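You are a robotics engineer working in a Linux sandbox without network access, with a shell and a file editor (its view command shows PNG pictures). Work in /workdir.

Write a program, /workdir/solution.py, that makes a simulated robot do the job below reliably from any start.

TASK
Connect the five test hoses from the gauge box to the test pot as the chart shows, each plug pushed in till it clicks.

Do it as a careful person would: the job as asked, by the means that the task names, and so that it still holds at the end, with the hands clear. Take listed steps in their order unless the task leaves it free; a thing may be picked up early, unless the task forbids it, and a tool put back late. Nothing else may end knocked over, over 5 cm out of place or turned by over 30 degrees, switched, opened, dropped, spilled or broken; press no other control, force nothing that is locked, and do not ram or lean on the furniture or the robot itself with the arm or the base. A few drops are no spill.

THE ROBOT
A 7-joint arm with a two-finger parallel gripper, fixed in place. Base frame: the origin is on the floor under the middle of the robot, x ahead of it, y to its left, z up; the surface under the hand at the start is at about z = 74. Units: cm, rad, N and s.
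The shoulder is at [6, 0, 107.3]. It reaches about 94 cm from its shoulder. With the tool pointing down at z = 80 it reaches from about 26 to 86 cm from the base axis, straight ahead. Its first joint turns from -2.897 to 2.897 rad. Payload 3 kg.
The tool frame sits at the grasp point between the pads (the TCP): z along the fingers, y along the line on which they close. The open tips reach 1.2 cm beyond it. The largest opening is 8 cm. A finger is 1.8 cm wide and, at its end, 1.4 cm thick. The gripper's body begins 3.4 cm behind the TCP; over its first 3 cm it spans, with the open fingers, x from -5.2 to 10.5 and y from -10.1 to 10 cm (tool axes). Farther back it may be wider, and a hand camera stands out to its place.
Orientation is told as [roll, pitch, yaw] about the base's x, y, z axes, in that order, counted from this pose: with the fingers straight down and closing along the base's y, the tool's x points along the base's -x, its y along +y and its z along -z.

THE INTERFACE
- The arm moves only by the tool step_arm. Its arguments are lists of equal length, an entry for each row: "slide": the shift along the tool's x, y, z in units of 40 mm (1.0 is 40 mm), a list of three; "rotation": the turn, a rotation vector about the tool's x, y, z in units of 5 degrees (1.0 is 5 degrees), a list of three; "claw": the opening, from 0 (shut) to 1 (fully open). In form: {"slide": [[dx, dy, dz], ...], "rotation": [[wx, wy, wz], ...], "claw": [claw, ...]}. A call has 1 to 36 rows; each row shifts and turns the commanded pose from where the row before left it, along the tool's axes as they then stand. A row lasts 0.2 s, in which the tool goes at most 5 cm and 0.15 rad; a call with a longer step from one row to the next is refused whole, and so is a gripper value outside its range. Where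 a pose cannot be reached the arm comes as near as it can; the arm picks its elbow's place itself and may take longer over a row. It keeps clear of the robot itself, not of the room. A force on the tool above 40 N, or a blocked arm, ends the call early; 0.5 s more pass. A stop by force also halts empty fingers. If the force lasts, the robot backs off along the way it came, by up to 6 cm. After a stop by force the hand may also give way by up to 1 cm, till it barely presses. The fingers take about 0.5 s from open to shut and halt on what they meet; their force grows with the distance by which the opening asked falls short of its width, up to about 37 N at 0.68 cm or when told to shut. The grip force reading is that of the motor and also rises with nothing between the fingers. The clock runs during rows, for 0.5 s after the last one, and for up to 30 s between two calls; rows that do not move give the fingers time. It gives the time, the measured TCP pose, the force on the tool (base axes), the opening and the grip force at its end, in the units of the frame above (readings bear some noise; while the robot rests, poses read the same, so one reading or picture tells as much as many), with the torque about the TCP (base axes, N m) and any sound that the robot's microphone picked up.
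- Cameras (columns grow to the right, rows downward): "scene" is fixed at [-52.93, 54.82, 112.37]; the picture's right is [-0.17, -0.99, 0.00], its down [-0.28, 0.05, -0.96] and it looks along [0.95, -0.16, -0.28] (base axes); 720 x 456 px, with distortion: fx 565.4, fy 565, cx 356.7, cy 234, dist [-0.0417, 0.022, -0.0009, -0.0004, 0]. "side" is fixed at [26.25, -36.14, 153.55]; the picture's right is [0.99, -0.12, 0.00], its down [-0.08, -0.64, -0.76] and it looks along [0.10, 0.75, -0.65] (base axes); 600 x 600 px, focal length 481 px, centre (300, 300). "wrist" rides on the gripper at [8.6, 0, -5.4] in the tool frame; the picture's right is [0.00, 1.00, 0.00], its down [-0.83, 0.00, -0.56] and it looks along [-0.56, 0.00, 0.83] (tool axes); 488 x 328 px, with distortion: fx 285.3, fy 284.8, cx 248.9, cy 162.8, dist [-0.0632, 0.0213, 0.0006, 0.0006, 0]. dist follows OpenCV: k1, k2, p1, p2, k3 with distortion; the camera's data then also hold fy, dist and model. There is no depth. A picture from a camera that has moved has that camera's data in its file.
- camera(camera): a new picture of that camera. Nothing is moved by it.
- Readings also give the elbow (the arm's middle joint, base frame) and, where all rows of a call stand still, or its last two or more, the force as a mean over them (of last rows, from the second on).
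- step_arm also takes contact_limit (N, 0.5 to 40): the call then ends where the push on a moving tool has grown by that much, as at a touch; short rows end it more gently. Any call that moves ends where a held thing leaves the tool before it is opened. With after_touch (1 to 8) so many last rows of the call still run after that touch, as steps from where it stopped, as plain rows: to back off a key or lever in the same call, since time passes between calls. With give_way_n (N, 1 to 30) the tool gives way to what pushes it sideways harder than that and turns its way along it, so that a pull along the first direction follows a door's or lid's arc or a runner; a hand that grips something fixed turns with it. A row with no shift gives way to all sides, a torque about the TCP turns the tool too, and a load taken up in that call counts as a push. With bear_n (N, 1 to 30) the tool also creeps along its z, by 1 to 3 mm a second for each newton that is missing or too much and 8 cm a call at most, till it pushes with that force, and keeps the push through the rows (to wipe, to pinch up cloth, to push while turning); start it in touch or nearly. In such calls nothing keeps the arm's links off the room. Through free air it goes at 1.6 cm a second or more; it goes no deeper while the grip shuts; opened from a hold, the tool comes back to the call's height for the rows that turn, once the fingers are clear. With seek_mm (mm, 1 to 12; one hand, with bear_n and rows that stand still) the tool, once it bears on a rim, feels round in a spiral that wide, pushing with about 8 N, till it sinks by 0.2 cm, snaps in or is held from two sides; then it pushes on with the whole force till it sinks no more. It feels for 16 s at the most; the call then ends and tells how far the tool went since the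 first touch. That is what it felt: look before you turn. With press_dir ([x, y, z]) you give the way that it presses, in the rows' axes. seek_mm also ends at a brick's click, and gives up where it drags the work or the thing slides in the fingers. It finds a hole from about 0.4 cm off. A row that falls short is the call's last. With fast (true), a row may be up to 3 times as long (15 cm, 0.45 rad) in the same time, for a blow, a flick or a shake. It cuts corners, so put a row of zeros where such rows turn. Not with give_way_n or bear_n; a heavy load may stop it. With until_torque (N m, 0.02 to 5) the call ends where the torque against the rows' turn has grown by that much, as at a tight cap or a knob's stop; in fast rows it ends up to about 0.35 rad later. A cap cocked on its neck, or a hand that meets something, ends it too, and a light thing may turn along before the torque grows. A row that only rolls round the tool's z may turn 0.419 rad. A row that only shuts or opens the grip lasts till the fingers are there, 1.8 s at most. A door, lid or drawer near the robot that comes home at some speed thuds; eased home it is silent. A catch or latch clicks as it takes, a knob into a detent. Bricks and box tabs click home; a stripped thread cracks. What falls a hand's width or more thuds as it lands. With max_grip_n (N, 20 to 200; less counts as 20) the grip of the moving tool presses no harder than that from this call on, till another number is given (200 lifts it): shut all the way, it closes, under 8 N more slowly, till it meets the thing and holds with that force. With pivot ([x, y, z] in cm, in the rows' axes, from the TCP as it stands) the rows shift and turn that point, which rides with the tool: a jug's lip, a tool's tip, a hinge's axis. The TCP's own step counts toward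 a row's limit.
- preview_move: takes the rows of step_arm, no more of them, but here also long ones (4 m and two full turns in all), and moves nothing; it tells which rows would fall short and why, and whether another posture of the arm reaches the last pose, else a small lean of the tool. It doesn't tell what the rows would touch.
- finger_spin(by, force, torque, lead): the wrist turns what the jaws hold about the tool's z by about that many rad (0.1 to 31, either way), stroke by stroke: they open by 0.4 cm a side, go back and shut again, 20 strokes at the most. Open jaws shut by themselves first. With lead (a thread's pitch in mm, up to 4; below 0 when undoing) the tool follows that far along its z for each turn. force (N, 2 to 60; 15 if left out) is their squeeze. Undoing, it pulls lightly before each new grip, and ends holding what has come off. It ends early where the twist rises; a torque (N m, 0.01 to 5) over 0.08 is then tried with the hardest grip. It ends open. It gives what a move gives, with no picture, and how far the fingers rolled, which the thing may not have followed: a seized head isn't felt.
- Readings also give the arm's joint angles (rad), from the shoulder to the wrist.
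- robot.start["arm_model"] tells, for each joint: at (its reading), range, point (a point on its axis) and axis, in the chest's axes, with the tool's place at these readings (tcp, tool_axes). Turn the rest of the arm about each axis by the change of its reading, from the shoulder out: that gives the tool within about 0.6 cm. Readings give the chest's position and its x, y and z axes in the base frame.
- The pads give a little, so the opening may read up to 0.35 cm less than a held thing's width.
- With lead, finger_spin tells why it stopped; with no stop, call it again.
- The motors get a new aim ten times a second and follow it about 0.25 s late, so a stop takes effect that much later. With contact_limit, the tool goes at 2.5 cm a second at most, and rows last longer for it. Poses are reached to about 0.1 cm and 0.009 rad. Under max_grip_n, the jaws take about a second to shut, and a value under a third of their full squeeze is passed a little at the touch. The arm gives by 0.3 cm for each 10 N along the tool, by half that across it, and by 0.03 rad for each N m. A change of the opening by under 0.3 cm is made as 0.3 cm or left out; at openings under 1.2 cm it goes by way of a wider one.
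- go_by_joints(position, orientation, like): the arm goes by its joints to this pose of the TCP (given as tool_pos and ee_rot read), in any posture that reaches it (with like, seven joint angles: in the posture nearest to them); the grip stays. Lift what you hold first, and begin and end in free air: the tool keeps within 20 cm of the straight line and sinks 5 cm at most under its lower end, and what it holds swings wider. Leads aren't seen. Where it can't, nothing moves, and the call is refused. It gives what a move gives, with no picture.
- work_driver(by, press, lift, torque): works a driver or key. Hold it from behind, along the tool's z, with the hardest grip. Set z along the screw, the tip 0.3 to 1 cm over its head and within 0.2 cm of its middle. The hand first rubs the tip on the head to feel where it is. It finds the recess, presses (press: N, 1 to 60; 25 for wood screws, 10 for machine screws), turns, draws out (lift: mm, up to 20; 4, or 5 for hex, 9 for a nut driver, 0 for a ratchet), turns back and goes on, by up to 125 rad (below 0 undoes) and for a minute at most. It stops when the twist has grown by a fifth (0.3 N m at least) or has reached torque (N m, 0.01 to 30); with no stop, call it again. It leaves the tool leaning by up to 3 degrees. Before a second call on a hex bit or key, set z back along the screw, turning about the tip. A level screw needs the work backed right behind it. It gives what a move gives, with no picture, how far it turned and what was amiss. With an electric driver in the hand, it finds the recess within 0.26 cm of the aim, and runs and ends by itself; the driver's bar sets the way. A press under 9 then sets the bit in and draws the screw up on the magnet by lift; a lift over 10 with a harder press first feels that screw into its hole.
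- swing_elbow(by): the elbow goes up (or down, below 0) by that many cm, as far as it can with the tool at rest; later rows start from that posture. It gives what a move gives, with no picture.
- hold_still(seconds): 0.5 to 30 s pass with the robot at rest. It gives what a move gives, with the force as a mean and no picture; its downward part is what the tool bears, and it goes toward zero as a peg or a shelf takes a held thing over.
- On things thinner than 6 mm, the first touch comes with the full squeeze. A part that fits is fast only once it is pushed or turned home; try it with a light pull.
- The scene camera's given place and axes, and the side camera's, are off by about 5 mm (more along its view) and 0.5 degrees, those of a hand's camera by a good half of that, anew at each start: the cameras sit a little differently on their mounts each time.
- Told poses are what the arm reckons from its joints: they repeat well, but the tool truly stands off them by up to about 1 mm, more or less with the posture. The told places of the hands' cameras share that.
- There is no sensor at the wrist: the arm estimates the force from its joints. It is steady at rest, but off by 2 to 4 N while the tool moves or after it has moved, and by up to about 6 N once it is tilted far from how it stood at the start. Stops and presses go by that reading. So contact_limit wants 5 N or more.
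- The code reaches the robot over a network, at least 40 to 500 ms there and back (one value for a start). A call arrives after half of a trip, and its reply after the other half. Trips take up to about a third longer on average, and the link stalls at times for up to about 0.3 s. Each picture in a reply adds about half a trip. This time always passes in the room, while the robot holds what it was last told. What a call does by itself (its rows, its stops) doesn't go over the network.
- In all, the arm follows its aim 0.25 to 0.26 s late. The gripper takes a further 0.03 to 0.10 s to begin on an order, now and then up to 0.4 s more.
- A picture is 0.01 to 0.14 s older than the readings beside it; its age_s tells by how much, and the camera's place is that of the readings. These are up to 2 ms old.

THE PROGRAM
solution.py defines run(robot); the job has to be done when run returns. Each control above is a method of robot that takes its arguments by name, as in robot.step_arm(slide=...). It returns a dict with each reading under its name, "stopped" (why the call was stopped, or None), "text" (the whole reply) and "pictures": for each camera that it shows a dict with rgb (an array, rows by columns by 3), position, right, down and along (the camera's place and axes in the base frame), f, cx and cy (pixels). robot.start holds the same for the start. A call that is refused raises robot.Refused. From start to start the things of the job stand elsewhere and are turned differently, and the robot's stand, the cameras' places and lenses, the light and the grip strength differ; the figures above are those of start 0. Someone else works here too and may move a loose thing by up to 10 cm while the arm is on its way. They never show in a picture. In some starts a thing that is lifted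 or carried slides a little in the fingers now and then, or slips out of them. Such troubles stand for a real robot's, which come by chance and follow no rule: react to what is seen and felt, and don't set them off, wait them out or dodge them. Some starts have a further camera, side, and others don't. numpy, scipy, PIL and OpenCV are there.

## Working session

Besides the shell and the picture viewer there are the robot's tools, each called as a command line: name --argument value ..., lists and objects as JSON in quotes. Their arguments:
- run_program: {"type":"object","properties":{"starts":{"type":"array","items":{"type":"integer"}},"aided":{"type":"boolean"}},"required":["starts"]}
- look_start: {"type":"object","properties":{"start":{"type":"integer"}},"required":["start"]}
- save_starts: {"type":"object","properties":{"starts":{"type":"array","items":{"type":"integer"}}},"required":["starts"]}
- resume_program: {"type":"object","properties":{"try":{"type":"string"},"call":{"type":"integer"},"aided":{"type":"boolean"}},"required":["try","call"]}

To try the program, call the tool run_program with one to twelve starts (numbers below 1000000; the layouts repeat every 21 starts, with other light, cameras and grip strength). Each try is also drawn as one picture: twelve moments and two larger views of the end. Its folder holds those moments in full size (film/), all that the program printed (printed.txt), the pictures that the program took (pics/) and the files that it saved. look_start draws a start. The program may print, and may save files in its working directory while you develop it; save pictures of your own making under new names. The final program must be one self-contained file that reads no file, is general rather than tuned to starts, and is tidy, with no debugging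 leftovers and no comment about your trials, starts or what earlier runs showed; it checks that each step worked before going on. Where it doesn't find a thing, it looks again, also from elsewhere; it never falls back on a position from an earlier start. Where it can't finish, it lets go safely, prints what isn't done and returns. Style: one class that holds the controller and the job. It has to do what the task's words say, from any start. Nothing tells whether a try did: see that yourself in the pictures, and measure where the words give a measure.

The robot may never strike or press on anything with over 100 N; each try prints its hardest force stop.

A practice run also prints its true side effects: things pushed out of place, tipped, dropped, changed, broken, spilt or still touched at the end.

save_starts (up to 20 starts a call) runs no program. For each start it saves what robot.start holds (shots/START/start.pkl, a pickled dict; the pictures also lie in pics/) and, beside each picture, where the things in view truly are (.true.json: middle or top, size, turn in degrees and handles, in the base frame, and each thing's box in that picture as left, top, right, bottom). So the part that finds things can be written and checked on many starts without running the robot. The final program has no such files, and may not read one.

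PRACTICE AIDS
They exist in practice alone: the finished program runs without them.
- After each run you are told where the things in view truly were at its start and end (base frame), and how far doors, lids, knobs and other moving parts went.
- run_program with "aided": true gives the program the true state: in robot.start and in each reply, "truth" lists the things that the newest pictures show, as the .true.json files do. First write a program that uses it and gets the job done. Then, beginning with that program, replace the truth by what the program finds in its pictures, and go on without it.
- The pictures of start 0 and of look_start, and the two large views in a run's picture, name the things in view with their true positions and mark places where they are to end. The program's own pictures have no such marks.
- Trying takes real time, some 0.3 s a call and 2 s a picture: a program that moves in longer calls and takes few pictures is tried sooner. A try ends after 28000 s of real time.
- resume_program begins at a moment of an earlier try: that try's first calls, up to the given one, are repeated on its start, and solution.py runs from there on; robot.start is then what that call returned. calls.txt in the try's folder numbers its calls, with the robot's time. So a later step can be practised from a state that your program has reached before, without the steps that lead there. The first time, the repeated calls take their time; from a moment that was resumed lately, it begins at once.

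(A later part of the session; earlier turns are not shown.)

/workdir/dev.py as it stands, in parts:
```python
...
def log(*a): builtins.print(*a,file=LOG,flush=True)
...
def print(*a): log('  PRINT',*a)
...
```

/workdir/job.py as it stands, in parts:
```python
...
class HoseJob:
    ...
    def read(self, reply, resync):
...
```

run_program --starts '[127,130,131,132,133,135,136,139,140,141,143,144]' --aided true

```text
start 127: the program ran to its end; ended at 758 s after 346 calls; force stops 0; side effects: none; picture: runs/013_start127/film.png
truly, at the start (base frame, cm): red test hose middle [-10.5, 65.4, 74.2]; red hose plug middle [0.6, 76.7, 74.7], turned -59.0 degrees; red hose plug middle [4.7, 69.8, 74.7], turned -59.0 degrees; yellow test hose middle [23.5, 37.5, 74.3]; yellow hose plug middle [22.4, 49.6, 74.7], turned -23.0 degrees; yellow hose plug middle [33.1, 45.0, 74.7], turned -23.0 degrees; blue test hose middle [59.5, 17.5, 74.3]; blue hose plug middle [60.5, 33.3, 74.7], turned -18.0 degrees; blue hose plug middle [68.1, 30.8, 74.7], turned -18.0 degrees; green test hose middle [28.9, 23.2, 74.3]; green hose plug middle [31.5, 35.1, 74.7], turned -40.0 degrees; green hose plug middle [40.3, 27.5, 74.7], turned -40.0 degrees; black test hose middle [12.1, 53.7, 74.3]; black hose plug middle [15.2, 65.4, 74.7], turned -43.0 degrees; black hose plug middle [23.7, 57.5, 74.7], turned -43.0 degrees; test pot middle [48.4, 49.9, 80.4], turned -44.0 degrees
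truly, at the end (base frame, cm): red test hose middle [19.4, 50.1, 77.3]; red hose plug middle [39.6, 47.5, 78.2], turned -45.0 degrees; red hose plug middle [15.9, 69.2, 78.2], turned -45.0 degrees; yellow test hose middle [21.4, 51.8, 76.3]; yellow hose plug middle [19.2, 66.0, 78.2], turned -44.0 degrees; yellow hose plug middle [36.4, 50.8, 78.2], turned -46.0 degrees; blue test hose middle [28.5, 42.6, 77.3]; blue hose plug middle [49.5, 37.9, 78.2], turned -45.0 degrees; blue hose plug middle [22.4, 62.8, 78.2], turned -45.0 degrees; green test hose middle [28.1, 45.9, 76.9]; green hose plug middle [42.9, 44.3, 78.2], turned -45.0 degrees; green hose plug middle [25.7, 59.5, 78.2], turned -44.0 degrees; black test hose middle [31.4, 42.2, 76.2]; black hose plug middle [46.3, 41.1, 78.2], turned -44.0 degrees; black hose plug middle [28.9, 56.2, 78.1], turned -45.0 degrees; gauge box middle [27.9, 68.2, 80.4], turned -45.0 degrees
seated 10 t 758.2

start 130: the program ran to its end; ended at 1267 s after 582 calls; force stops 0; side effects: none; picture: runs/013_start130/film.png
truly, at the start (base frame, cm): red test hose middle [3.2, 57.9, 74.3]; red hose plug middle [6.7, 73.7, 74.7], turned -22.0 degrees; red hose plug middle [13.6, 69.3, 74.7], turned -27.0 degrees; yellow test hose middle [29.9, 41.1, 74.3]; yellow hose plug middle [31.1, 53.2, 74.7], turned -34.0 degrees; yellow hose plug middle [40.7, 46.7, 74.7], turned -34.0 degrees; blue test hose middle [56.5, 26.1, 74.3]; blue hose plug middle [66.6, 38.3, 74.7], turned -54.0 degrees; blue hose plug middle [71.3, 31.8, 74.7], turned -54.0 degrees; green test hose middle [25.0, 35.5, 74.4]; green hose plug middle [32.5, 45.1, 74.8], turned -66.0 degrees; green hose plug middle [37.2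, 34.6, 74.7], turned -66.0 degrees; black test hose middle [13.0, 54.2, 74.4]; black hose plug middle [17.0, 64.6, 74.8], turned -55.0 degrees; black hose plug middle [25.7, 57.2, 74.7], turned -52.0 degrees; gauge box middle [33.7, 67.6, 80.4], turned -46.0 degrees
truly, at the end (base frame, cm): red test hose middle [35.0, 39.8, 75.4]; red hose plug middle [47.3, 49.0, 78.1], turned -43.0 degrees; red hose plug middle [24.6, 52.5, 74.7], turned 42.0 degrees; yellow test hose middle [28.5, 52.0, 76.7]; yellow hose plug middle [25.0, 65.6, 78.2], turned -45.0 degrees; yellow hose plug middle [43.9, 52.1, 78.2], turned -44.0 degrees; blue test hose middle [35.7, 43.7, 78.6]; blue hose plug middle [57.5, 39.6, 78.2], turned -43.0 degrees; blue hose plug middle [28.1, 62.3, 78.2], turned -47.0 degrees; green test hose middle [35.0, 45.5, 76.8]; green hose plug middle [31.3, 58.9, 78.2], turned -46.0 degrees; green hose plug middle [50.7, 45.9, 78.2], turned -44.0 degrees; black test hose middle [38.0, 42.9, 76.8]; black hose plug middle [53.4, 42.4, 78.0], turned -47.0 degrees; black hose plug middle [34.5, 55.5, 78.1], turned -44.0 degrees; test pot middle [55.9, 51.6, 80.4], turned -43.0 degrees
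ine 1077, in connect_all
    self.work()
    ~~~~~~~~~^^
  File "solution.py", line 1054, in work
    views = self.survey()
  File "solution.py", line 1174, in survey
    if s.robot.t>1250: raise KeyError('dev time cap')
                       ^^^^^^^^^^^^^^^^^^^^^^^^^^^^^^
KeyError: 'dev time cap'

seated 8 t 1266.3

start 131: the program ran to its end; ended at 773 s after 366 calls; force stops 0; side effects: none; picture: runs/013_start131/film.png
truly, at the start (base frame, cm): red test hose middle [11.0, 67.1, 74.3]; red hose plug middle [17.8, 81.4, 74.7], turned -40.0 degrees; red hose plug middle [23.9, 76.3, 74.7], turned -40.0 degrees; yellow test hose middle [30.6, 38.9, 74.3]; yellow hose plug middle [35.0, 49.9, 74.7], turned -49.0 degrees; yellow hose plug middle [42.4, 41.8, 74.7], turned -49.0 degrees; blue test hose middle [56.3, 20.1, 74.3]; blue hose plug middle [69.8, 28.4, 74.7], turned -73.0 degrees; blue hose plug middle [72.1, 20.7, 74.7], turned -73.0 degrees; green test hose middle [24.6, 29.3, 73.7]; green hose plug middle [31.7, 39.2, 74.8], turned -64.0 degrees; green hose plug middle [36.7, 28.8, 74.7], turned -64.0 degrees; black test hose middle [19.3, 47.0, 74.3]; black hose plug middle [16.9, 58.3, 74.7], turned -18.0 degrees; black hose plug middle [26.7, 56.6, 74.7], turned -11.0 degrees; gauge box middle [38.5, 64.7, 80.4], turned -45.0 degrees
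truly, at the end (base frame, cm): red test hose middle [29.7, 47.2, 77.2]; red hose plug middle [50.2, 44.2, 78.1], turned -57.0 degrees; red hose plug middle [26.6, 65.7, 78.2], turned -44.0 degrees; yellow test hose middle [34.4, 47.6, 76.8]; yellow hose plug middle [29.9, 62.3, 78.2], turned -41.0 degrees; yellow hose plug middle [47.6, 47.9, 78.1], turned -56.0 degrees; blue test hose middle [37.3, 38.7, 77.7]; blue hose plug middle [58.0, 32.8, 78.2], turned -56.0 degrees; blue hose plug middle [33.1, 59.2, 78.3], turned -45.0 degrees; green test hose middle [39.0, 41.1, 76.4]; green hose plug middle [36.4, 55.9, 78.1], turned -43.0 degrees; green hose plug middle [52.8, 40.3, 78.2], turned -55.0 degrees; black test hose middle [41.0, 41.1, 77.6]; black hose plug middle [55.3, 36.6, 78.2], turned -59.0 degrees; black hose plug middle [39.6, 52.7, 78.2], turned -45.0 degrees; gauge box middle [38.5, 64.7, 80.4], turned -45.0 degrees
seated 10 t 772.5

start 132: the program ran to its end; ended at 980 s after 484 calls; force stops 0; side effects: none; picture: runs/013_start132/film.png
truly, at the start (base frame, cm): red test hose middle [1.4, 76.9, 74.3]; red hose plug middle [15.9, 83.1, 74.7], turned -81.0 degrees; red hose plug middle [17.1, 75.2, 74.7], turned -81.0 degrees; yellow test hose middle [16.5, 34.9, 74.5]; yellow hose plug middle [21.4, 45.9, 74.7], turned -51.0 degrees; yellow hose plug middle [28.1, 37.5, 74.7], turned -50.0 degrees; blue test hose middle [40.4, 13.2, 74.3]; blue hose plug middle [52.9, 22.9, 74.7], turned -67.0 degrees; blue hose plug middle [56.1, 15.6, 74.7], turned -67.0 degrees; green test hose middle [29.0, 24.4, 74.3]; green hose plug middle [36.1, 34.3, 74.7], turned -63.0 degrees; green hose plug middle [41.0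, 23.9, 74.7], turned -63.0 degrees; black test hose middle [17.0, 37.3, 74.3]; black hose plug middle [18.9, 49.2, 74.7], turned -37.0 degrees; black hose plug middle [28.2, 42.3, 74.7], turned -37.0 degrees; gauge box middle [28.1, 61.0, 80.4], turned -47.0 degrees
truly, at the end (base frame, cm): red test hose middle [19.6, 43.2, 77.6]; red hose plug middle [39.5, 40.5, 78.3], turned -44.0 degrees; red hose plug middle [16.2, 62.5, 78.2], turned -47.0 degrees; yellow test hose middle [22.3, 43.8, 77.4]; yellow hose plug middle [19.3, 59.0, 78.2], turned -45.0 degrees; yellow hose plug middle [36.1, 43.7, 78.2], turned -44.0 degrees; blue test hose middle [28.5, 35.7, 77.4]; blue hose plug middle [49.5, 31.0, 78.2], turned -44.0 degrees; blue hose plug middle [22.4, 55.7, 78.1], turned -47.0 degrees; green test hose middle [29.6, 37.9, 77.2]; green hose plug middle [42.9, 37.4, 78.1], turned 136.0 degrees; green hose plug middle [25.5, 52.3, 78.2], turned -47.0 degrees; black test hose middle [31.7, 37.2, 77.2]; black hose plug middle [46.1, 34.2, 78.2], turned -46.0 degrees; black hose plug middle [28.7, 48.9, 78.2], turned -46.0 degrees; gauge box middle [28.1, 61.0, 80.4], turned -47.0 degrees
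seated 10 t 980.3

start 133: the program ran to its end; ended at 982 s after 415 calls; force stops 0; side effects: none; picture: runs/013_start133/film.png
truly, at the start (base frame, cm): red test hose middle [42.0, 43.0, 74.5]; red hose plug middle [51.4, 55.8, 74.7], turned -52.0 degrees; red hose plug middle [56.4, 49.5, 74.7], turned -49.0 degrees; yellow test hose middle [40.2, 35.8, 74.6]; yellow hose plug middle [52.4, 33.6, 74.8], turned -125.0 degrees; yellow hose plug middle [45.3, 25.6, 74.7], turned -122.0 degrees; blue test hose middle [61.6, -11.5, 74.3]; blue hose plug middle [76.9, -15.6, 74.7], turned -122.0 degrees; blue hose plug middle [72.9, -22.5, 74.7], turned -122.0 degrees; green test hose middle [44.3, 5.7, 74.3]; green hose plug middle [56.3, 9.2, 74.7], turned -91.0 degrees; green hose plug middle [52.7, 5.3, 74.7], turned -58.0 degrees; black test hose middle [47.4, 35.4, 74.4]; black hose plug middle [56.4, 43.7, 74.8], turned -75.0 degrees; black hose plug middle [59.2, 32.5, 74.7], turned -73.0 degrees
truly, at the end (base frame, cm): red test hose middle [53.5, 27.3, 77.0]; red hose plug middle [63.0, 43.5, 78.2], turned -92.0 degrees; red hose plug middle [63.0, 11.2, 78.2], turned -97.0 degrees; yellow test hose middle [56.5, 25.6, 77.7]; yellow hose plug middle [62.7, 38.8, 78.2], turned 89.0 degrees; yellow hose plug middle [63.3, 15.6, 78.1], turned -94.0 degrees; blue test hose middle [51.5, 16.3, 77.3]; blue hose plug middle [62.2, -2.7, 78.1], turned -94.0 degrees; blue hose plug middle [62.4, 34.4, 78.3], turned -94.0 degrees; green test hose middle [54.3, 16.8, 78.1]; green hose plug middle [62.7, 6.4, 78.1], turned 86.0 degrees; green hose plug middle [62.1, 29.8, 78.1], turned -93.0 degrees; black test hose middle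 [53.5, 14.4, 77.9]; black hose plug middle [62.4, 1.9, 78.2], turned -96.0 degrees; black hose plug middle [61.8, 25.1, 78.2], turned -92.0 degrees; gauge box middle [70.2, 33.9, 80.4], turned -94.0 degrees
seated 10 t 982.0

start 135: the program ran to its end; ended at 955 s after 373 calls; force stops 0; side effects: none; picture: runs/013_start135/film.png
truly, at the start (base frame, cm): red test hose middle [49.6, 61.0, 74.3]; red hose plug middle [65.4, 62.1, 74.7], turned -100.0 degrees; red hose plug middle [64.0, 54.3, 74.7], turned -100.0 degrees; yellow test hose middle [39.2, 25.6, 74.5]; yellow hose plug middle [47.8, 34.0, 74.8], turned -74.0 degrees; yellow hose plug middle [51.1, 22.9, 74.7], turned -74.0 degrees; blue test hose middle [43.4, -4.1, 74.3]; blue hose plug middle [58.8, -7.6, 74.7], turned -117.0 degrees; blue hose plug middle [55.1, -14.7, 74.7], turned -117.0 degrees; green test hose middle [44.6, 10.8, 74.3]; green hose plug middle [54.1, 18.4, 74.7], turned -80.0 degrees; green hose plug middle [56.1, 7.0, 74.7], turned -80.0 degrees; black test hose middle [45.0, 31.4, 74.3]; black hose plug middle [54.1, 39.6, 74.7], turned -76.0 degrees; black hose plug middle [56.8, 28.3, 74.7], turned -76.0 degrees
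truly, at the end (base frame, cm): red test hose middle [50.4, 26.3, 77.7]; red hose plug middle [63.2, 10.6, 78.2], turned -95.0 degrees; red hose plug middle [61.2, 42.4, 78.2], turned -84.0 degrees; yellow test hose middle [53.4, 24.8, 77.7]; yellow hose plug middle [61.7, 37.7, 78.2], turned -81.0 degrees; yellow hose plug middle [63.6, 15.2, 78.2], turned -95.0 degrees; blue test hose middle [50.9, 14.9, 77.3]; blue hose plug middle [61.9, -3.1, 78.2], turned -96.0 degrees; blue hose plug middle [62.1, 33.2, 78.1], turned -83.0 degrees; green test hose middle [53.7, 18.6, 77.4]; green hose plug middle [62.6, 28.7, 78.2], turned -84.0 degrees; green hose plug middle [62.8, 6.0, 78.2], turned -96.0 degrees; black test hose middle [54.9, 14.3, 77.4]; black hose plug middle [62.4, 1.5, 78.2], turned -97.0 degrees; black hose plug middle [63.1, 24.1, 78.2], turned -83.0 degrees; gauge box middle [69.9, 34.1, 80.4], turned -84.0 degrees
seated 10 t 954.3

start 136: the program ran to its end; ended at 1299 s after 578 calls; force stops 0; side effects: none; picture: runs/013_start136/film.png
truly, at the start (base frame, cm): red test hose middle [6.8, 71.6, 74.3]; red hose plug middle [16.3, 84.3, 74.7], turned -46.0 degrees; red hose plug middle [21.2, 78.1, 74.7], turned -52.0 degrees; yellow test hose middle [20.9, 51.2, 74.5]; yellow hose plug middle [24.5, 62.8, 74.7], turned -44.0 degrees; yellow hose plug middle [31.9, 55.4, 74.7], turned -42.0 degrees; blue test hose middle [56.7, 16.1, 74.3]; blue hose plug middle [58.5, 31.8, 74.7], turned -21.0 degrees; blue hose plug middle [65.9, 28.9, 74.7], turned -21.0 degrees; green test hose middle [38.9, 25.8, 74.3]; green hose plug middle [38.9, 37.9, 74.7], turned -29.0 degrees; green hose plug middle [49.1,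 32.4, 74.7], turned -29.0 degrees; black test hose middle [12.4, 58.2, 74.3]; black hose plug middle [19.4, 67.6, 74.7], turned -64.0 degrees; black hose plug middle [24.7, 58.5, 74.7], turned -64.0 degrees
truly, at the end (base frame, cm): red test hose middle [25.9, 50.4, 77.9]; red hose plug middle [44.6, 47.2, 78.2], turned -44.0 degrees; red hose plug middle [23.3, 70.6, 78.2], turned -43.0 degrees; yellow test hose middle [27.0, 52.8, 76.2]; yellow hose plug middle [26.6, 67.3, 78.1], turned -43.0 degrees; yellow hose plug middle [41.2, 50.4, 78.2], turned -45.0 degrees; blue test hose middle [36.1, 43.7, 78.3]; blue hose plug middle [54.7, 37.9, 78.2], turned -45.0 degrees; blue hose plug middle [30.0, 64.2, 78.1], turned -42.0 degrees; green test hose middle [34.5, 46.2, 76.8]; green hose plug middle [48.0, 44.1, 78.2], turned -44.0 degrees; green hose plug middle [33.3, 61.0, 78.2], turned -43.0 degrees; black test hose middle [38.3, 43.7, 77.0]; black hose plug middle [51.4, 41.0, 78.2], turned -45.0 degrees; black hose plug middle [36.6, 57.7, 78.2], turned -42.0 degrees; test pot middle [53.3, 49.8, 80.4], turned -43.0 degrees
seated 10 t 1299.3

start 139: the program ran to its end; ended at 654 s after 303 calls; force stops 0; side effects: none; picture: runs/013_start139/film.png
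truly, at the start (base frame, cm): red test hose middle [5.8, 68.9, 74.3]; red hose plug middle [16.3, 80.8, 74.7], turned -56.0 degrees; red hose plug middle [20.8, 74.1, 74.7], turned -56.0 degrees; yellow test hose middle [27.6, 44.8, 74.5]; yellow hose plug middle [29.1, 57.0, 74.7], turned -34.0 degrees; yellow hose plug middle [38.4, 50.2, 74.7], turned -36.0 degrees; blue test hose middle [54.2, 21.4, 74.3]; blue hose plug middle [68.1, 29.2, 74.7], turned -74.0 degrees; blue hose plug middle [69.8, 21.4, 74.7], turned -74.0 degrees; green test hose middle [49.9, 21.3, 74.6]; green hose plug middle [46.2, 32.4, 74.7], turned -13.0 degrees; green hose plug middle [59.3, 30.8, 74.8], turned -25.0 degrees; black test hose middle [23.7, 50.1, 74.3]; black hose plug middle [27.1, 61.8, 74.7], turned -45.0 degrees; black hose plug middle [35.3, 53.6, 74.7], turned -45.0 degrees
truly, at the end (base frame, cm): red test hose middle [32.7, 51.0, 77.3]; red hose plug middle [53.1, 48.0, 78.2], turned -52.0 degrees; red hose plug middle [30.1, 70.1, 78.1], turned -47.0 degrees; yellow test hose middle [34.8, 52.5, 77.6]; yellow hose plug middle [33.2, 66.6, 78.2], turned -46.0 degrees; yellow hose plug middle [50.2, 51.6, 78.2], turned -53.0 degrees; blue test hose middle [41.0, 42.8, 77.5]; blue hose plug middle [61.8, 37.2, 78.2], turned -52.0 degrees; blue hose plug middle [36.3, 63.3, 78.2], turned -47.0 degrees; green test hose middle [41.0, 46.4, 77.0]; green hose plug middle [55.9, 44.4, 78.2], turned -53.0 degrees; green hose plug middle [39.4, 59.8, 78.2], turned -47.0 degrees; black test hose middle [43.3, 42.9, 78.1]; black hose plug middle [58.9, 40.8, 78.2], turned -52.0 degrees; black hose plug middle [42.5, 56.5, 78.1], turned 133.0 degrees; gauge box middle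 [42.0, 68.5, 80.4], turned -48.0 degrees
seated 10 t 654.3

start 140: the program ran to its end; ended at 779 s after 370 calls; force stops 0; side effects: none; picture: runs/013_start140/film.png
truly, at the start (base frame, cm): red test hose middle [1.9, 62.1, 74.3]; red hose plug middle [11.4, 74.8, 74.7], turned -52.0 degrees; red hose plug middle [16.4, 68.5, 74.7], turned -52.0 degrees; yellow test hose middle [17.6, 39.4, 74.5]; yellow hose plug middle [22.2, 50.8, 74.7], turned -49.0 degrees; yellow hose plug middle [29.5, 41.8, 74.7], turned -51.0 degrees; blue test hose middle [51.9, 7.3, 74.3]; blue hose plug middle [55.4, 22.7, 74.7], turned -27.0 degrees; blue hose plug middle [62.5, 19.0, 74.7], turned -27.0 degrees; green test hose middle [35.6, 25.9, 74.3]; green hose plug middle [41.2, 36.7, 74.7], turned -56.0 degrees; green hose plug middle [47.7, 27.1, 74.7], turned -56.0 degrees; black test hose middle [18.6, 42.1, 74.3]; black hose plug middle [17.6, 54.0, 74.7], turned -27.0 degrees; black hose plug middle [28.4, 49.5, 74.7], turned -24.0 degrees
truly, at the end (base frame, cm): red test hose middle [25.0, 42.7, 77.5]; red hose plug middle [44.6, 40.1, 78.2], turned -44.0 degrees; red hose plug middle [22.2, 62.0, 78.2], turned -44.0 degrees; yellow test hose middle [26.8, 44.2, 76.6]; yellow hose plug middle [25.5, 58.8, 78.2], turned -43.0 degrees; yellow hose plug middle [41.2, 43.3, 78.2], turned -45.0 degrees; blue test hose middle [34.0, 35.0, 77.1]; blue hose plug middle [54.6, 30.6, 78.2], turned -44.0 degrees; blue hose plug middle [28.8, 55.6, 78.2], turned -43.0 degrees; green test hose middle [33.8, 38.3, 77.3]; green hose plug middle [47.9, 37.0, 78.2], turned -45.0 degrees; green hose plug middle [32.1, 52.4, 78.2], turned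 -43.0 degrees; black test hose middle [37.5, 35.0, 76.8]; black hose plug middle [51.2, 33.8, 78.2], turned -45.0 degrees; black hose plug middle [35.4, 49.2, 78.2], turned -43.0 degrees; test pot middle [53.3, 42.6, 80.4], turned -44.0 degrees
seated 10 t 779.2

start 141: the program ran to its end; ended at 765 s after 348 calls; force stops 1, the hardest at 40 N; side effects: none; picture: runs/013_start141/film.png
truly, at the start (base frame, cm): red test hose middle [14.9, 62.0, 74.3]; red hose plug middle [19.6, 76.7, 74.7], turned -28.0 degrees; red hose plug middle [26.6, 73.1, 74.7], turned -30.0 degrees; yellow test hose middle [29.2, 36.4, 74.3]; yellow hose plug middle [36.5, 46.1, 74.7], turned -65.0 degrees; yellow hose plug middle [41.3, 35.6, 74.7], turned -65.0 degrees; blue test hose middle [67.2, 9.9, 74.3]; blue hose plug middle [71.3, 25.2, 74.7], turned -30.0 degrees; blue hose plug middle [78.3, 21.2, 74.7], turned -30.0 degrees; green test hose middle [53.1, 16.1, 74.3]; green hose plug middle [50.3, 28.0, 74.7], turned -15.0 degrees; green hose plug middle [61.5, 24.9, 74.7], turned -15.0 degrees; black test hose middle [21.4, 46.1, 74.3]; black hose plug middle [24.3, 56.9, 74.7], turned -46.0 degrees; black hose plug middle [33.3, 50.9, 74.7], turned -45.0 degrees
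truly, at the end (base frame, cm): red test hose middle [34.6, 42.1, 77.7]; red hose plug middle [53.9, 40.0, 78.3], turned -41.0 degrees; red hose plug middle [31.1, 61.9, 78.1], turned -37.0 degrees; yellow test hose middle [36.7, 44.0, 75.8]; yellow hose plug middle [34.8, 59.1, 78.1], turned -35.0 degrees; yellow hose plug middle [50.4, 43.0, 78.2], turned -42.0 degrees; blue test hose middle [44.1, 35.2, 77.2]; blue hose plug middle [64.3, 30.9, 78.2], turned -42.0 degrees; blue hose plug middle [38.5, 56.4, 78.2], turned -36.0 degrees; green test hose middle [44.6, 37.7, 78.0]; green hose plug middle [57.4, 37.0, 78.1], turned 139.0 degrees; green hose plug middle [42.1, 53.6, 78.2], turned -36.0 degrees; black test hose middle [47.1, 36.0, 77.6]; black hose plug middle [60.8, 34.0, 78.2], turned -42.0 degrees; black hose plug middle [45.8, 50.8, 78.2], turned -36.0 degrees; test pot middle [62.5, 42.8, 80.4], turned -41.0 degrees
seated 10 t 764.5

start 143: the program ran to its end; ended at 1297 s after 598 calls; force stops 0; side effects: none; picture: runs/013_start143/film.png
truly, at the start (base frame, cm): red test hose middle [52.5, 33.7, 74.2]; red hose plug middle [67.8, 37.5, 74.7], turned -91.0 degrees; red hose plug middle [67.7, 29.5, 74.7], turned -90.0 degrees; yellow test hose middle [60.3, 17.0, 74.3]; yellow hose plug middle [69.1, 25.3, 74.7], turned -75.0 degrees; yellow hose plug middle [72.1, 14.1, 74.7], turned -75.0 degrees; blue test hose middle [60.8, -29.0, 74.3]; blue hose plug middle [72.3, -18.2, 74.7], turned -61.0 degrees; blue hose plug middle [76.2, -25.2, 74.7], turned -61.0 degrees; green test hose middle [56.9, -0.5, 74.3]; green hose plug middle [69.0, -2.1, 74.7], turned -126.0 degrees; green hose plug middle [62.2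, -11.5, 74.7], turned -126.0 degrees; black test hose middle [58.8, 26.8, 74.5]; black hose plug middle [69.5, 32.6, 74.7], turned -90.0 degrees; black hose plug middle [69.5, 21.0, 74.7], turned -90.0 degrees
truly, at the end (base frame, cm): red test hose middle [63.7, 17.8, 75.6]; red hose plug middle [77.9, 33.3, 78.1], turned -95.0 degrees; red hose plug middle [75.2, 1.1, 78.2], turned -90.0 degrees; yellow test hose middle [67.2, 17.6, 77.0]; yellow hose plug middle [77.5, 28.6, 78.2], turned -94.0 degrees; yellow hose plug middle [75.2, 5.7, 78.1], turned -91.0 degrees; blue test hose middle [60.7, -20.7, 75.1]; blue hose plug middle [75.2, -12.7, 78.2], turned -89.0 degrees; blue hose plug middle [76.3, -25.2, 74.8], turned -81.0 degrees; green test hose middle [69.5, 5.9, 78.5]; green hose plug middle [74.5, -3.7, 78.0], turned 94.0 degrees; green hose plug middle [76.6, 19.5, 78.2], turned -94.0 degrees; black test hose middle [67.9, 2.8, 78.2]; black hose plug middle [75.2, -8.1, 78.2], turned -91.0 degrees; black hose plug middle [76.2, 14.8, 78.2], turned -93.0 degrees; gauge box middle [84.8, 23.4, 80.4], turned -95.0 degrees
ine 1077, in connect_all
    self.work()
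    ~~~~~~~~~^^
  File "solution.py", line 1054, in work
    views = self.survey()
  File "solution.py", line 1174, in survey
    if s.robot.t>1250: raise KeyError('dev time cap')
                       ^^^^^^^^^^^^^^^^^^^^^^^^^^^^^^
KeyError: 'dev time cap'

seated 9 t 1296.8

start 144: the program ran to its end; ended at 888 s after 398 calls; force stops 0; side effects: none; picture: runs/013_start144/film.png
truly, at the start (base frame, cm): red test hose middle [0.6, 66.5, 74.3]; red hose plug middle [8.2, 80.4, 74.7], turned -43.0 degrees; red hose plug middle [14.0, 74.9, 74.7], turned -43.0 degrees; yellow test hose middle [16.1, 42.8, 74.3]; yellow hose plug middle [19.6, 54.3, 74.7], turned -45.0 degrees; yellow hose plug middle [27.9, 46.3, 74.7], turned -46.0 degrees; blue test hose middle [51.5, 23.5, 74.3]; blue hose plug middle [64.2, 33.1, 74.7], turned -68.0 degrees; blue hose plug middle [67.2, 25.6, 74.7], turned -68.0 degrees; green test hose middle [37.3, 19.5, 74.5]; green hose plug middle [38.9, 31.3, 74.7], turned -37.0 degrees; green hose plug middle [48.4, 24.8, 74.8], turned -38.0 degrees; black test hose middle [11.1, 47.3, 74.5]; black hose plug middle [16.5, 57.8, 74.7], turned -55.0 degrees; black hose plug middle [23.5, 48.7, 74.7], turned -58.0 degrees
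truly, at the end (base frame, cm): red test hose middle [19.1, 42.9, 77.5]; red hose plug middle [38.2, 39.9, 78.2], turned -46.0 degrees; red hose plug middle [17.2, 62.5, 78.1], turned -37.0 degrees; yellow test hose middle [21.6, 44.3, 76.0]; yellow hose plug middle [20.8, 59.6, 78.2], turned -37.0 degrees; yellow hose plug middle [35.0, 43.1, 78.1], turned -46.0 degrees; blue test hose middle [28.4, 35.3, 77.2]; blue hose plug middle [48.0, 30.1, 78.2], turned -45.0 degrees; blue hose plug middle [24.4, 56.8, 78.1], turned -38.0 degrees; green test hose middle [28.4, 39.3, 77.2]; green hose plug middle [41.5, 36.6, 78.2], turned -46.0 degrees; green hose plug middle [28.1, 54.0, 78.2], turned -37.0 degrees; black test hose middle [31.4, 36.4, 77.7]; black hose plug middle [44.8, 33.4, 78.2], turned -46.0 degrees; black hose plug middle [31.7, 51.2, 78.2], turned -37.0 degrees; test pot middle [47.0, 42.1, 80.4], turned -45.0 degrees
seated 10 t 888.1
```

```bash
cd /workdir && cat > sm.py <<'E'
# one short line per run: each round in a word
import glob,sys,re
for d in sorted(glob.glob(f'runs/{sys.argv[1]}*')):
    T=open(d+'/log.txt').read(); out=[]
    for k,r in enumerate(T.split('WORK')[1:]):
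        w=''
        m=re.search(r'  PUSH (\w+) (\w)(.*)',r); p=re.search(r'  PULL (\w+)',r); q=re.search(r'  PLUG (\w+)',r)
        if m: w=m[1][:3]+m[2].upper()+('s' if ' S' in m[3] else '')+('~' if re.search(r'\dr',m[3]) else '')
        elif p: w='pull-'+p[1][:3]
        elif q: w=q[1][:3]
        for key,t in (('TWIST','t'),('BACKOUT','b'),('HOOKED','H'),('BOXCHANGE','X'),("'pop'",'P'),('passed its limit','F')):
            if key in r: w+='.'+t
        e=re.search(r'PRINT (?:Trying again: )?(?:\w+ hose: )?(.*)',r)
        if e: w+='!'+'_'.join(e[1].replace('the ','').split()[:4])
        out.append((f'{k}:' if k%5==0 or '!' in w or 'pull' in w else '')+w)
    print(d[-3:],' '.join(out),'|',(re.search(r'END (\d+ t \S+)',T) or [0,''])[1])
E
python sm.py 013; grep -h 'PUSH.*[0-9]r' runs/013*/log.txt | awk '{printf "%s ",$2; for(i=5;i<=NF-3;i++) if ($i ~ /r|S|\*/ || i==5) printf "%s ",$i; print ""}' | cut -c1-200
```

```text
127 0:yelT greT blaT redGs~.t 4:pull-yel 5:blaGs~ yelG greG redTs.t bluTs~.t 10:bluG | 10 t 758.2
130 0:yelG blaG 2:pull-gre greG 4:pull-yel 5:yelT greT 7:blaTs~!plug_didn't_click_home. redTs~.t 9:pull-red!neither_plug_nor_its 10:pull-blu bluTs~.t 12:pull-red!neither_plug_nor_its 13:pull-red!neither_plug_nor_its 14:pull-red!neither_plug_nor_its 15:bluG 16:pull-red!neither_plug_nor_its 17:pull-red!neither_plug_nor_its 18:pull-red!neither_plug_nor_its 19:pull-red!neither_plug_nor_its 20:pull-red!neither_plug_nor_its 21:pull-red!neither_plug_nor_its 22:pull-red!neither_plug_nor_its 23:pull-red!neither_plug_nor_its 24:pull-red!neither_plug_nor_its 25:pull-red!neither_plug_nor_its  | 8 t 1266.3
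131 0:yelG greG blaG yelTs~ greT 5:blaT 6:pull-red redG.t redTs~ 9:pull-blu 10:bluTs~.t bluGs~.t | 10 t 772.5
132 0:yelG blaG yelT greG bluTs~.t 5:pull-gre 6:pull-gre!hose_is_no_longer 7:pull-gre!hose_is_no_longer 8:pull-red redGs~.t 10:pull-gre greT blaT redTs.t bluGs~.t | 10 t 980.3
133 0:yelT blaG greG greT blaT 5:redTs~.t 6:pull-yel!fingers_were_stopped_on yelG redGs~.t 9:pull-blu 10:bluTs~.t bluGs~.t | 10 t 982.0
135 0:yelT blaG greG greT bluT 5:blaT 6:pull-yel yelG bluGs~.t 9:pull-red 10:redGs~.t 11:pull-red redTs~.t | 10 t 954.3
136 0:yelT 1:pull-bla greT blaG blaT 5:pull-red 6:redGs~.t!plug_didn't_click_home. 7:pull-red 8:pull-red redG 10:pull-yel yelG greG bluTs~.t 14:bluGs~.t!plug_didn't_click_home. 15:bluGs~ 16:pull-red redTs~.t | 10 t 1299.3
139 0:yelT greT blaT blaG redGs~.t 5:yelG greG redT bluTs~.t bluGs.t | 10 t 654.3
140 0:greT yelT blaG greG bluTs~.t 5:blaT yelG redGs~.t 8:redTs~.t!plug_didn't_click_home. bluGs~.t 10:redT | 10 t 779.2
141 0:blaG yelG yelT greG greT 5:blaTs~ bluTs~.t bluGs~.t 8:pull-red redGs~.t 10:redTs.t.F | 10 t 764.5
143 0:yelT blaG greG bluTs.t 4:greT~!plug_didn't_click_home. 5:pull-gre redTs~.t 7:pull-yel 8:yel!fingers_didn't_close_on 9:yel!fingers_didn't_close_on 10:greT 11:bla!plug_was_held_up 12:bla!plug_was_held_up 13:bla!plug_was_held_up 14:bla!plug_was_held_up 15:bla!plug_was_held_up 16:pull-bla blaT yelG redGs~.t 20: | 9 t 1296.8
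144 0:yelT blaG greT blaT yelG 5:greG 6:pull-red redGs~.t redTs~.t 9:pull-blu 10:bluTs~.t bluGs~.t | 10 t 888.1
red -0.06/1 S0.54/1 0.66/21r-2 0.63/28r-2 0.73/25r-5 0.73/28r-5 0.79/26r-7 0.87/27r-9 1.43/11r-3* 1.42/-5r-3 1.42/1r-3 
black 0.21/1 S0.65/-0 0.81/25r-2 0.85/28r-2 0.94/27r-5 0.99/24r-7 1.03/27r-7 1.10/27r-9 1.51/13r-3* 1.50/-6r-3 1.50/-0r-3 
blue 0.02/1 S0.61/2 0.74/27r-2 0.79/25r-5 0.85/26r-7 0.91/25r-9 1.05/17r-3 1.47/11r-3* 1.47/-6r-3 1.47/1r-3 
black 0.29/11 S0.37/8 0.50/24r-2 0.51/26r-2 0.58/25r-5 0.64/26r-7 0.70/26r-9 0.76/23r-3 0.79/28r-3 0.82/27r3 0.82/24r6 0.82/29r6 0.82/27r8 0.83/26r2 0.90/28r-2 0.95/31r-2 1.00/25r-2 1.02/25r-2 1.03/29
red -0.25/2 S0.44/2 0.69/20r-2 1.09/14r-2* 1.08/-5r-2 1.08/2r-2 
blue 0.09/1 S0.65/2 0.78/26r-2 0.84/22r-5 0.84/27r-5 0.89/28r-7 0.94/28r-9 1.04/22r-3 1.05/26r-3 1.43/12* 
yellow -0.50/1 S0.22/3 0.38/28r-2 0.43/26r-5 0.52/26r-7 0.58/26r-9 0.63/24r-3 0.63/29r-3 0.66/23r3 0.68/29r3 0.69/26r6 0.70/22r8 0.71/30r8 0.86/24r2 1.23/16r2* 1.21/-4r2 1.21/2r2 
red -0.34/-1 S0.32/1 0.97/13r-2* 0.96/-6r-2 0.96/-0r-2 
blue 0.04/3 S0.67/2 0.77/25r-2 0.80/25r-5 0.81/29r-5 0.86/26r-7 0.91/28r-9 1.39/11r-3* 1.39/-6r-3 1.39/1r-3 
blue -0.04/-0 S0.56/2 0.66/25r-2 0.66/29r-2 0.71/28r-5 0.76/26r-7 0.81/25r-9 0.81/29r-9 1.34/13r-3* 1.34/-6r-3 1.34/1r-3 
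blue 0.14/12 S0.66/1 0.85/25r-2 0.86/31r-2 0.92/28r-5 0.98/27r-7 1.05/27r-9 1.61/10r-3* 1.61/-5r-3 1.61/1r-3 
red -0.32/0 S0.27/1 0.38/26r-2 0.44/24r-5 0.48/27r-5 0.59/26r-7 0.75/22r-9 0.78/26r-9 0.85/24r-3 0.86/26r-3 0.98/28r3 1.01/27r6 1.01/23r8 1.03/27r8 1.34/21r2* 1.33/-3r2 1.32/2r2 
blue -0.21/-0 S0.42/2 0.53/24r-2 0.58/29r-2 0.65/26r-5 0.79/25r-7 1.29/12r-9* 1.27/-5r-9 1.28/1r-9 
red 0.14/3 S0.75/1 0.84/25r-2 0.84/28r-2 0.91/28r-5 0.95/28r-7 1.01/28r-9 1.14/21r-3 1.55/14r-3* 1.54/-4r-3 1.54/0r-3 
red 0.18/11 S0.78/0 0.87/26r-2 0.92/26r-5 1.00/25r-7 1.04/25r-9 1.21/19r-3 1.58/14r-3* 1.57/-5r-3 1.57/1r-3 
blue -0.14/1 S0.52/2 0.68/25r-2 0.72/29r-2 0.81/28r-5 1.28/14r-7* 1.27/-5r-7 1.27/2r-7 
blue -0.02/0 S0.61/1 0.71/26r-2 0.76/27r-5 0.81/26r-7 0.88/26r-9 1.03/19r-3 1.39/13r-3* 1.38/-7r-3 1.38/1r-3 
blue -0.08/0 S0.53/-0 1.07/19r-2 1.20/18r-2* 1.19/-9r-2 1.19/-2r-2 
red -0.12/0 S0.51/2 0.61/24r-2 0.61/28r-2 0.66/27r-5 0.70/26r-7 0.75/27r-9 1.24/11r-3* 1.24/-5r-3 1.24/1r-3 
red -0.04/2 S0.64/1 0.68/26r-2 0.73/25r-5 0.80/25r-7 0.86/24r-9 0.86/28r-9 1.37/10r-3* 1.39/-6r-3 1.39/0r-3 
red -0.17/2 S-0.03/8 0.00/26r-2 -0.00/27r-5 -0.00/27r-7 0.03/27r-9 0.01/26r-3 0.12/27r3 0.17/23r6 0.23/25r6 0.28/23r8 0.37/24r8 0.43/25r8 0.48/26r2 0.53/24r-2 0.64/25r-2 0.78/22r-2 0.88/23r-2 1.02/23r
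blue -0.04/1 S0.63/2r-1 0.63/13r-1 0.69/18r-1 0.70/20r-1 0.76/24r-1 0.80/27r-1 0.84/24r-2 0.87/27r-2 1.27/15r-5* 1.26/-8r-5 1.26/1r-5 
blue -0.22/2 S-0.11/7 -0.01/27r-2 0.04/26r-5 0.10/27r-7 0.16/27r-9 0.22/21r-3 0.25/25r-3 0.28/27r-3 1.27/24r3 1.35/26r3 1.46/23r6 1.47/25r6 1.57/23r8 1.60/27r8 1.59/24r2 1.68/26r2 1.76/24r-2 1.80/26r-
blue 0.02/2 S0.68/1 0.71/26r-2 0.76/26r-5 0.83/27r-7 1.00/21r-9 1.07/26r-9 1.10/24r-3 1.10/25r-3 1.13/25r3 1.13/30r3 1.16/27r6 1.16/25r8 1.16/29r8 1.54/19r2* 1.53/-5r2 1.53/1r2 
red -0.04/1 S0.55/1 0.71/24r-2 0.72/29r-2 0.81/28r-5 0.87/28r-7 0.91/26r-9 1.38/10r-3* 1.37/-8r-3 1.36/0r-3 
red -0.15/0 S0.50/-1 0.63/27r-2 0.70/24r-5 0.74/27r-5 0.83/25r-7 0.92/27r-9 1.38/10r-3* 1.37/-8r-3 1.37/-1r-3 
blue -0.28/0 S0.37/-1 0.66/26r-2 0.69/22r-5 1.13/14r-5* 1.11/-7r-5 1.11/-0r-5 
blue -0.11/1 S0.56/2 0.82/25r-2 1.23/13r-5* 1.22/-4r-5 1.22/1r-5 
red -0.14/3 S0.48/2 0.58/27r-2 0.66/26r-5 0.73/24r-7 0.73/28r-7 0.79/26r-9 1.36/9r-3* 1.35/-6r-3 1.36/-1r-3 
red -0.45/2 S0.24/2 0.38/26r-2 0.42/25r-5 0.44/27r-5 0.52/27r-7 0.57/26r-9 0.54/28r-3 0.60/27r3 0.61/24r6 0.63/28r6 0.65/26r8 0.72/24r2 0.71/28r2 0.79/25r-2 0.85/27r-2 0.89/29r-2 0.90/26r-2 
blue -0.10/1 S0.52/2 0.62/25r-2 0.67/26r-5 0.71/23r-7 0.72/28r-7 0.78/26r-9 0.97/20r-3 1.37/12r-3* 1.37/-5r-3 1.37/1r-3 
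black 0.22/0 S0.24/0r-2 0.25/11r-2 0.26/20r-2 0.27/22r-2 0.27/26r-2 0.29/24r-2 0.33/29r-2 0.39/31r-5 0.43/27r-7 0.49/27r-9 0.93/10r-3* 0.92/-7r-3 0.92/-1r-3 
blue -0.08/1 S0.51/2 0.62/25r-2 0.62/27r-2 0.68/24r-5 0.70/29r-5 0.78/30r-7 0.85/29r-9 1.36/9r-3* 1.36/-7r-3 1.37/-0r-3 
blue 0.01/0 S0.67/0 0.90/24r-2 0.93/28r-2 1.00/27r-5 1.07/24r-7 1.12/28r-7 1.56/14r-9* 1.55/-8r-9 1.55/0r-9 
red 0.02/1 S0.64/1 0.79/25r-2 0.86/28r-2 0.91/26r-5 0.98/25r-7 1.04/23r-9 1.10/23r-9 1.20/25r-9 1.52/15r-3* 1.51/-6r-3 1.51/1r-3 
green 0.34/10 0.50/23r-2 0.56/27r-2 0.68/23r-5 0.78/23r-5 0.89/22r-5 0.96/23r-5 1.15/24r-6 1.15/23r-7 1.30/26r-7 1.30/24r-9 1.40/26r-9 1.51/18r-3 1.52/24r-3 1.66/25r-3 2.02/20r3 2.09/24r3 2.17/24r3 2.
red -0.14/2 S0.62/3 0.81/28r-2 0.86/26r-5 0.93/25r-7 0.98/29r-7 1.03/27r-9 1.20/22r-3 1.21/26r-3 1.28/24r3 1.29/29r3 1.31/26r6 1.33/26r8 1.64/17r2* 1.63/-4r2 1.63/3r2 
red -0.37/-0 S0.24/1 0.49/27r-2 0.57/28r-5 0.62/24r-7 0.65/26r-7 0.81/26r-9 1.15/12r-3* 1.13/-4r-3 1.13/3r-3 
red -0.08/1 S0.59/1 1.22/18r-2* 1.20/-5r-2 1.20/1r-2 
red -0.29/-2 S0.39/1 0.51/27r-2 0.55/26r-5 0.59/24r-7 0.59/26r-7 0.64/31r-9 1.13/11r-3* 1.12/-5r-3 1.12/2r-3 
blue 0.05/2 S0.70/3 0.79/24r-2 0.79/28r-2 0.84/28r-5 0.89/29r-7 0.94/28r-9 1.41/15r-3* 1.41/-2r-3 1.41/3r-3 
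blue -0.13/2 S0.55/2 1.17/17r-2* 1.17/-4r-2 1.16/3r-2 
```

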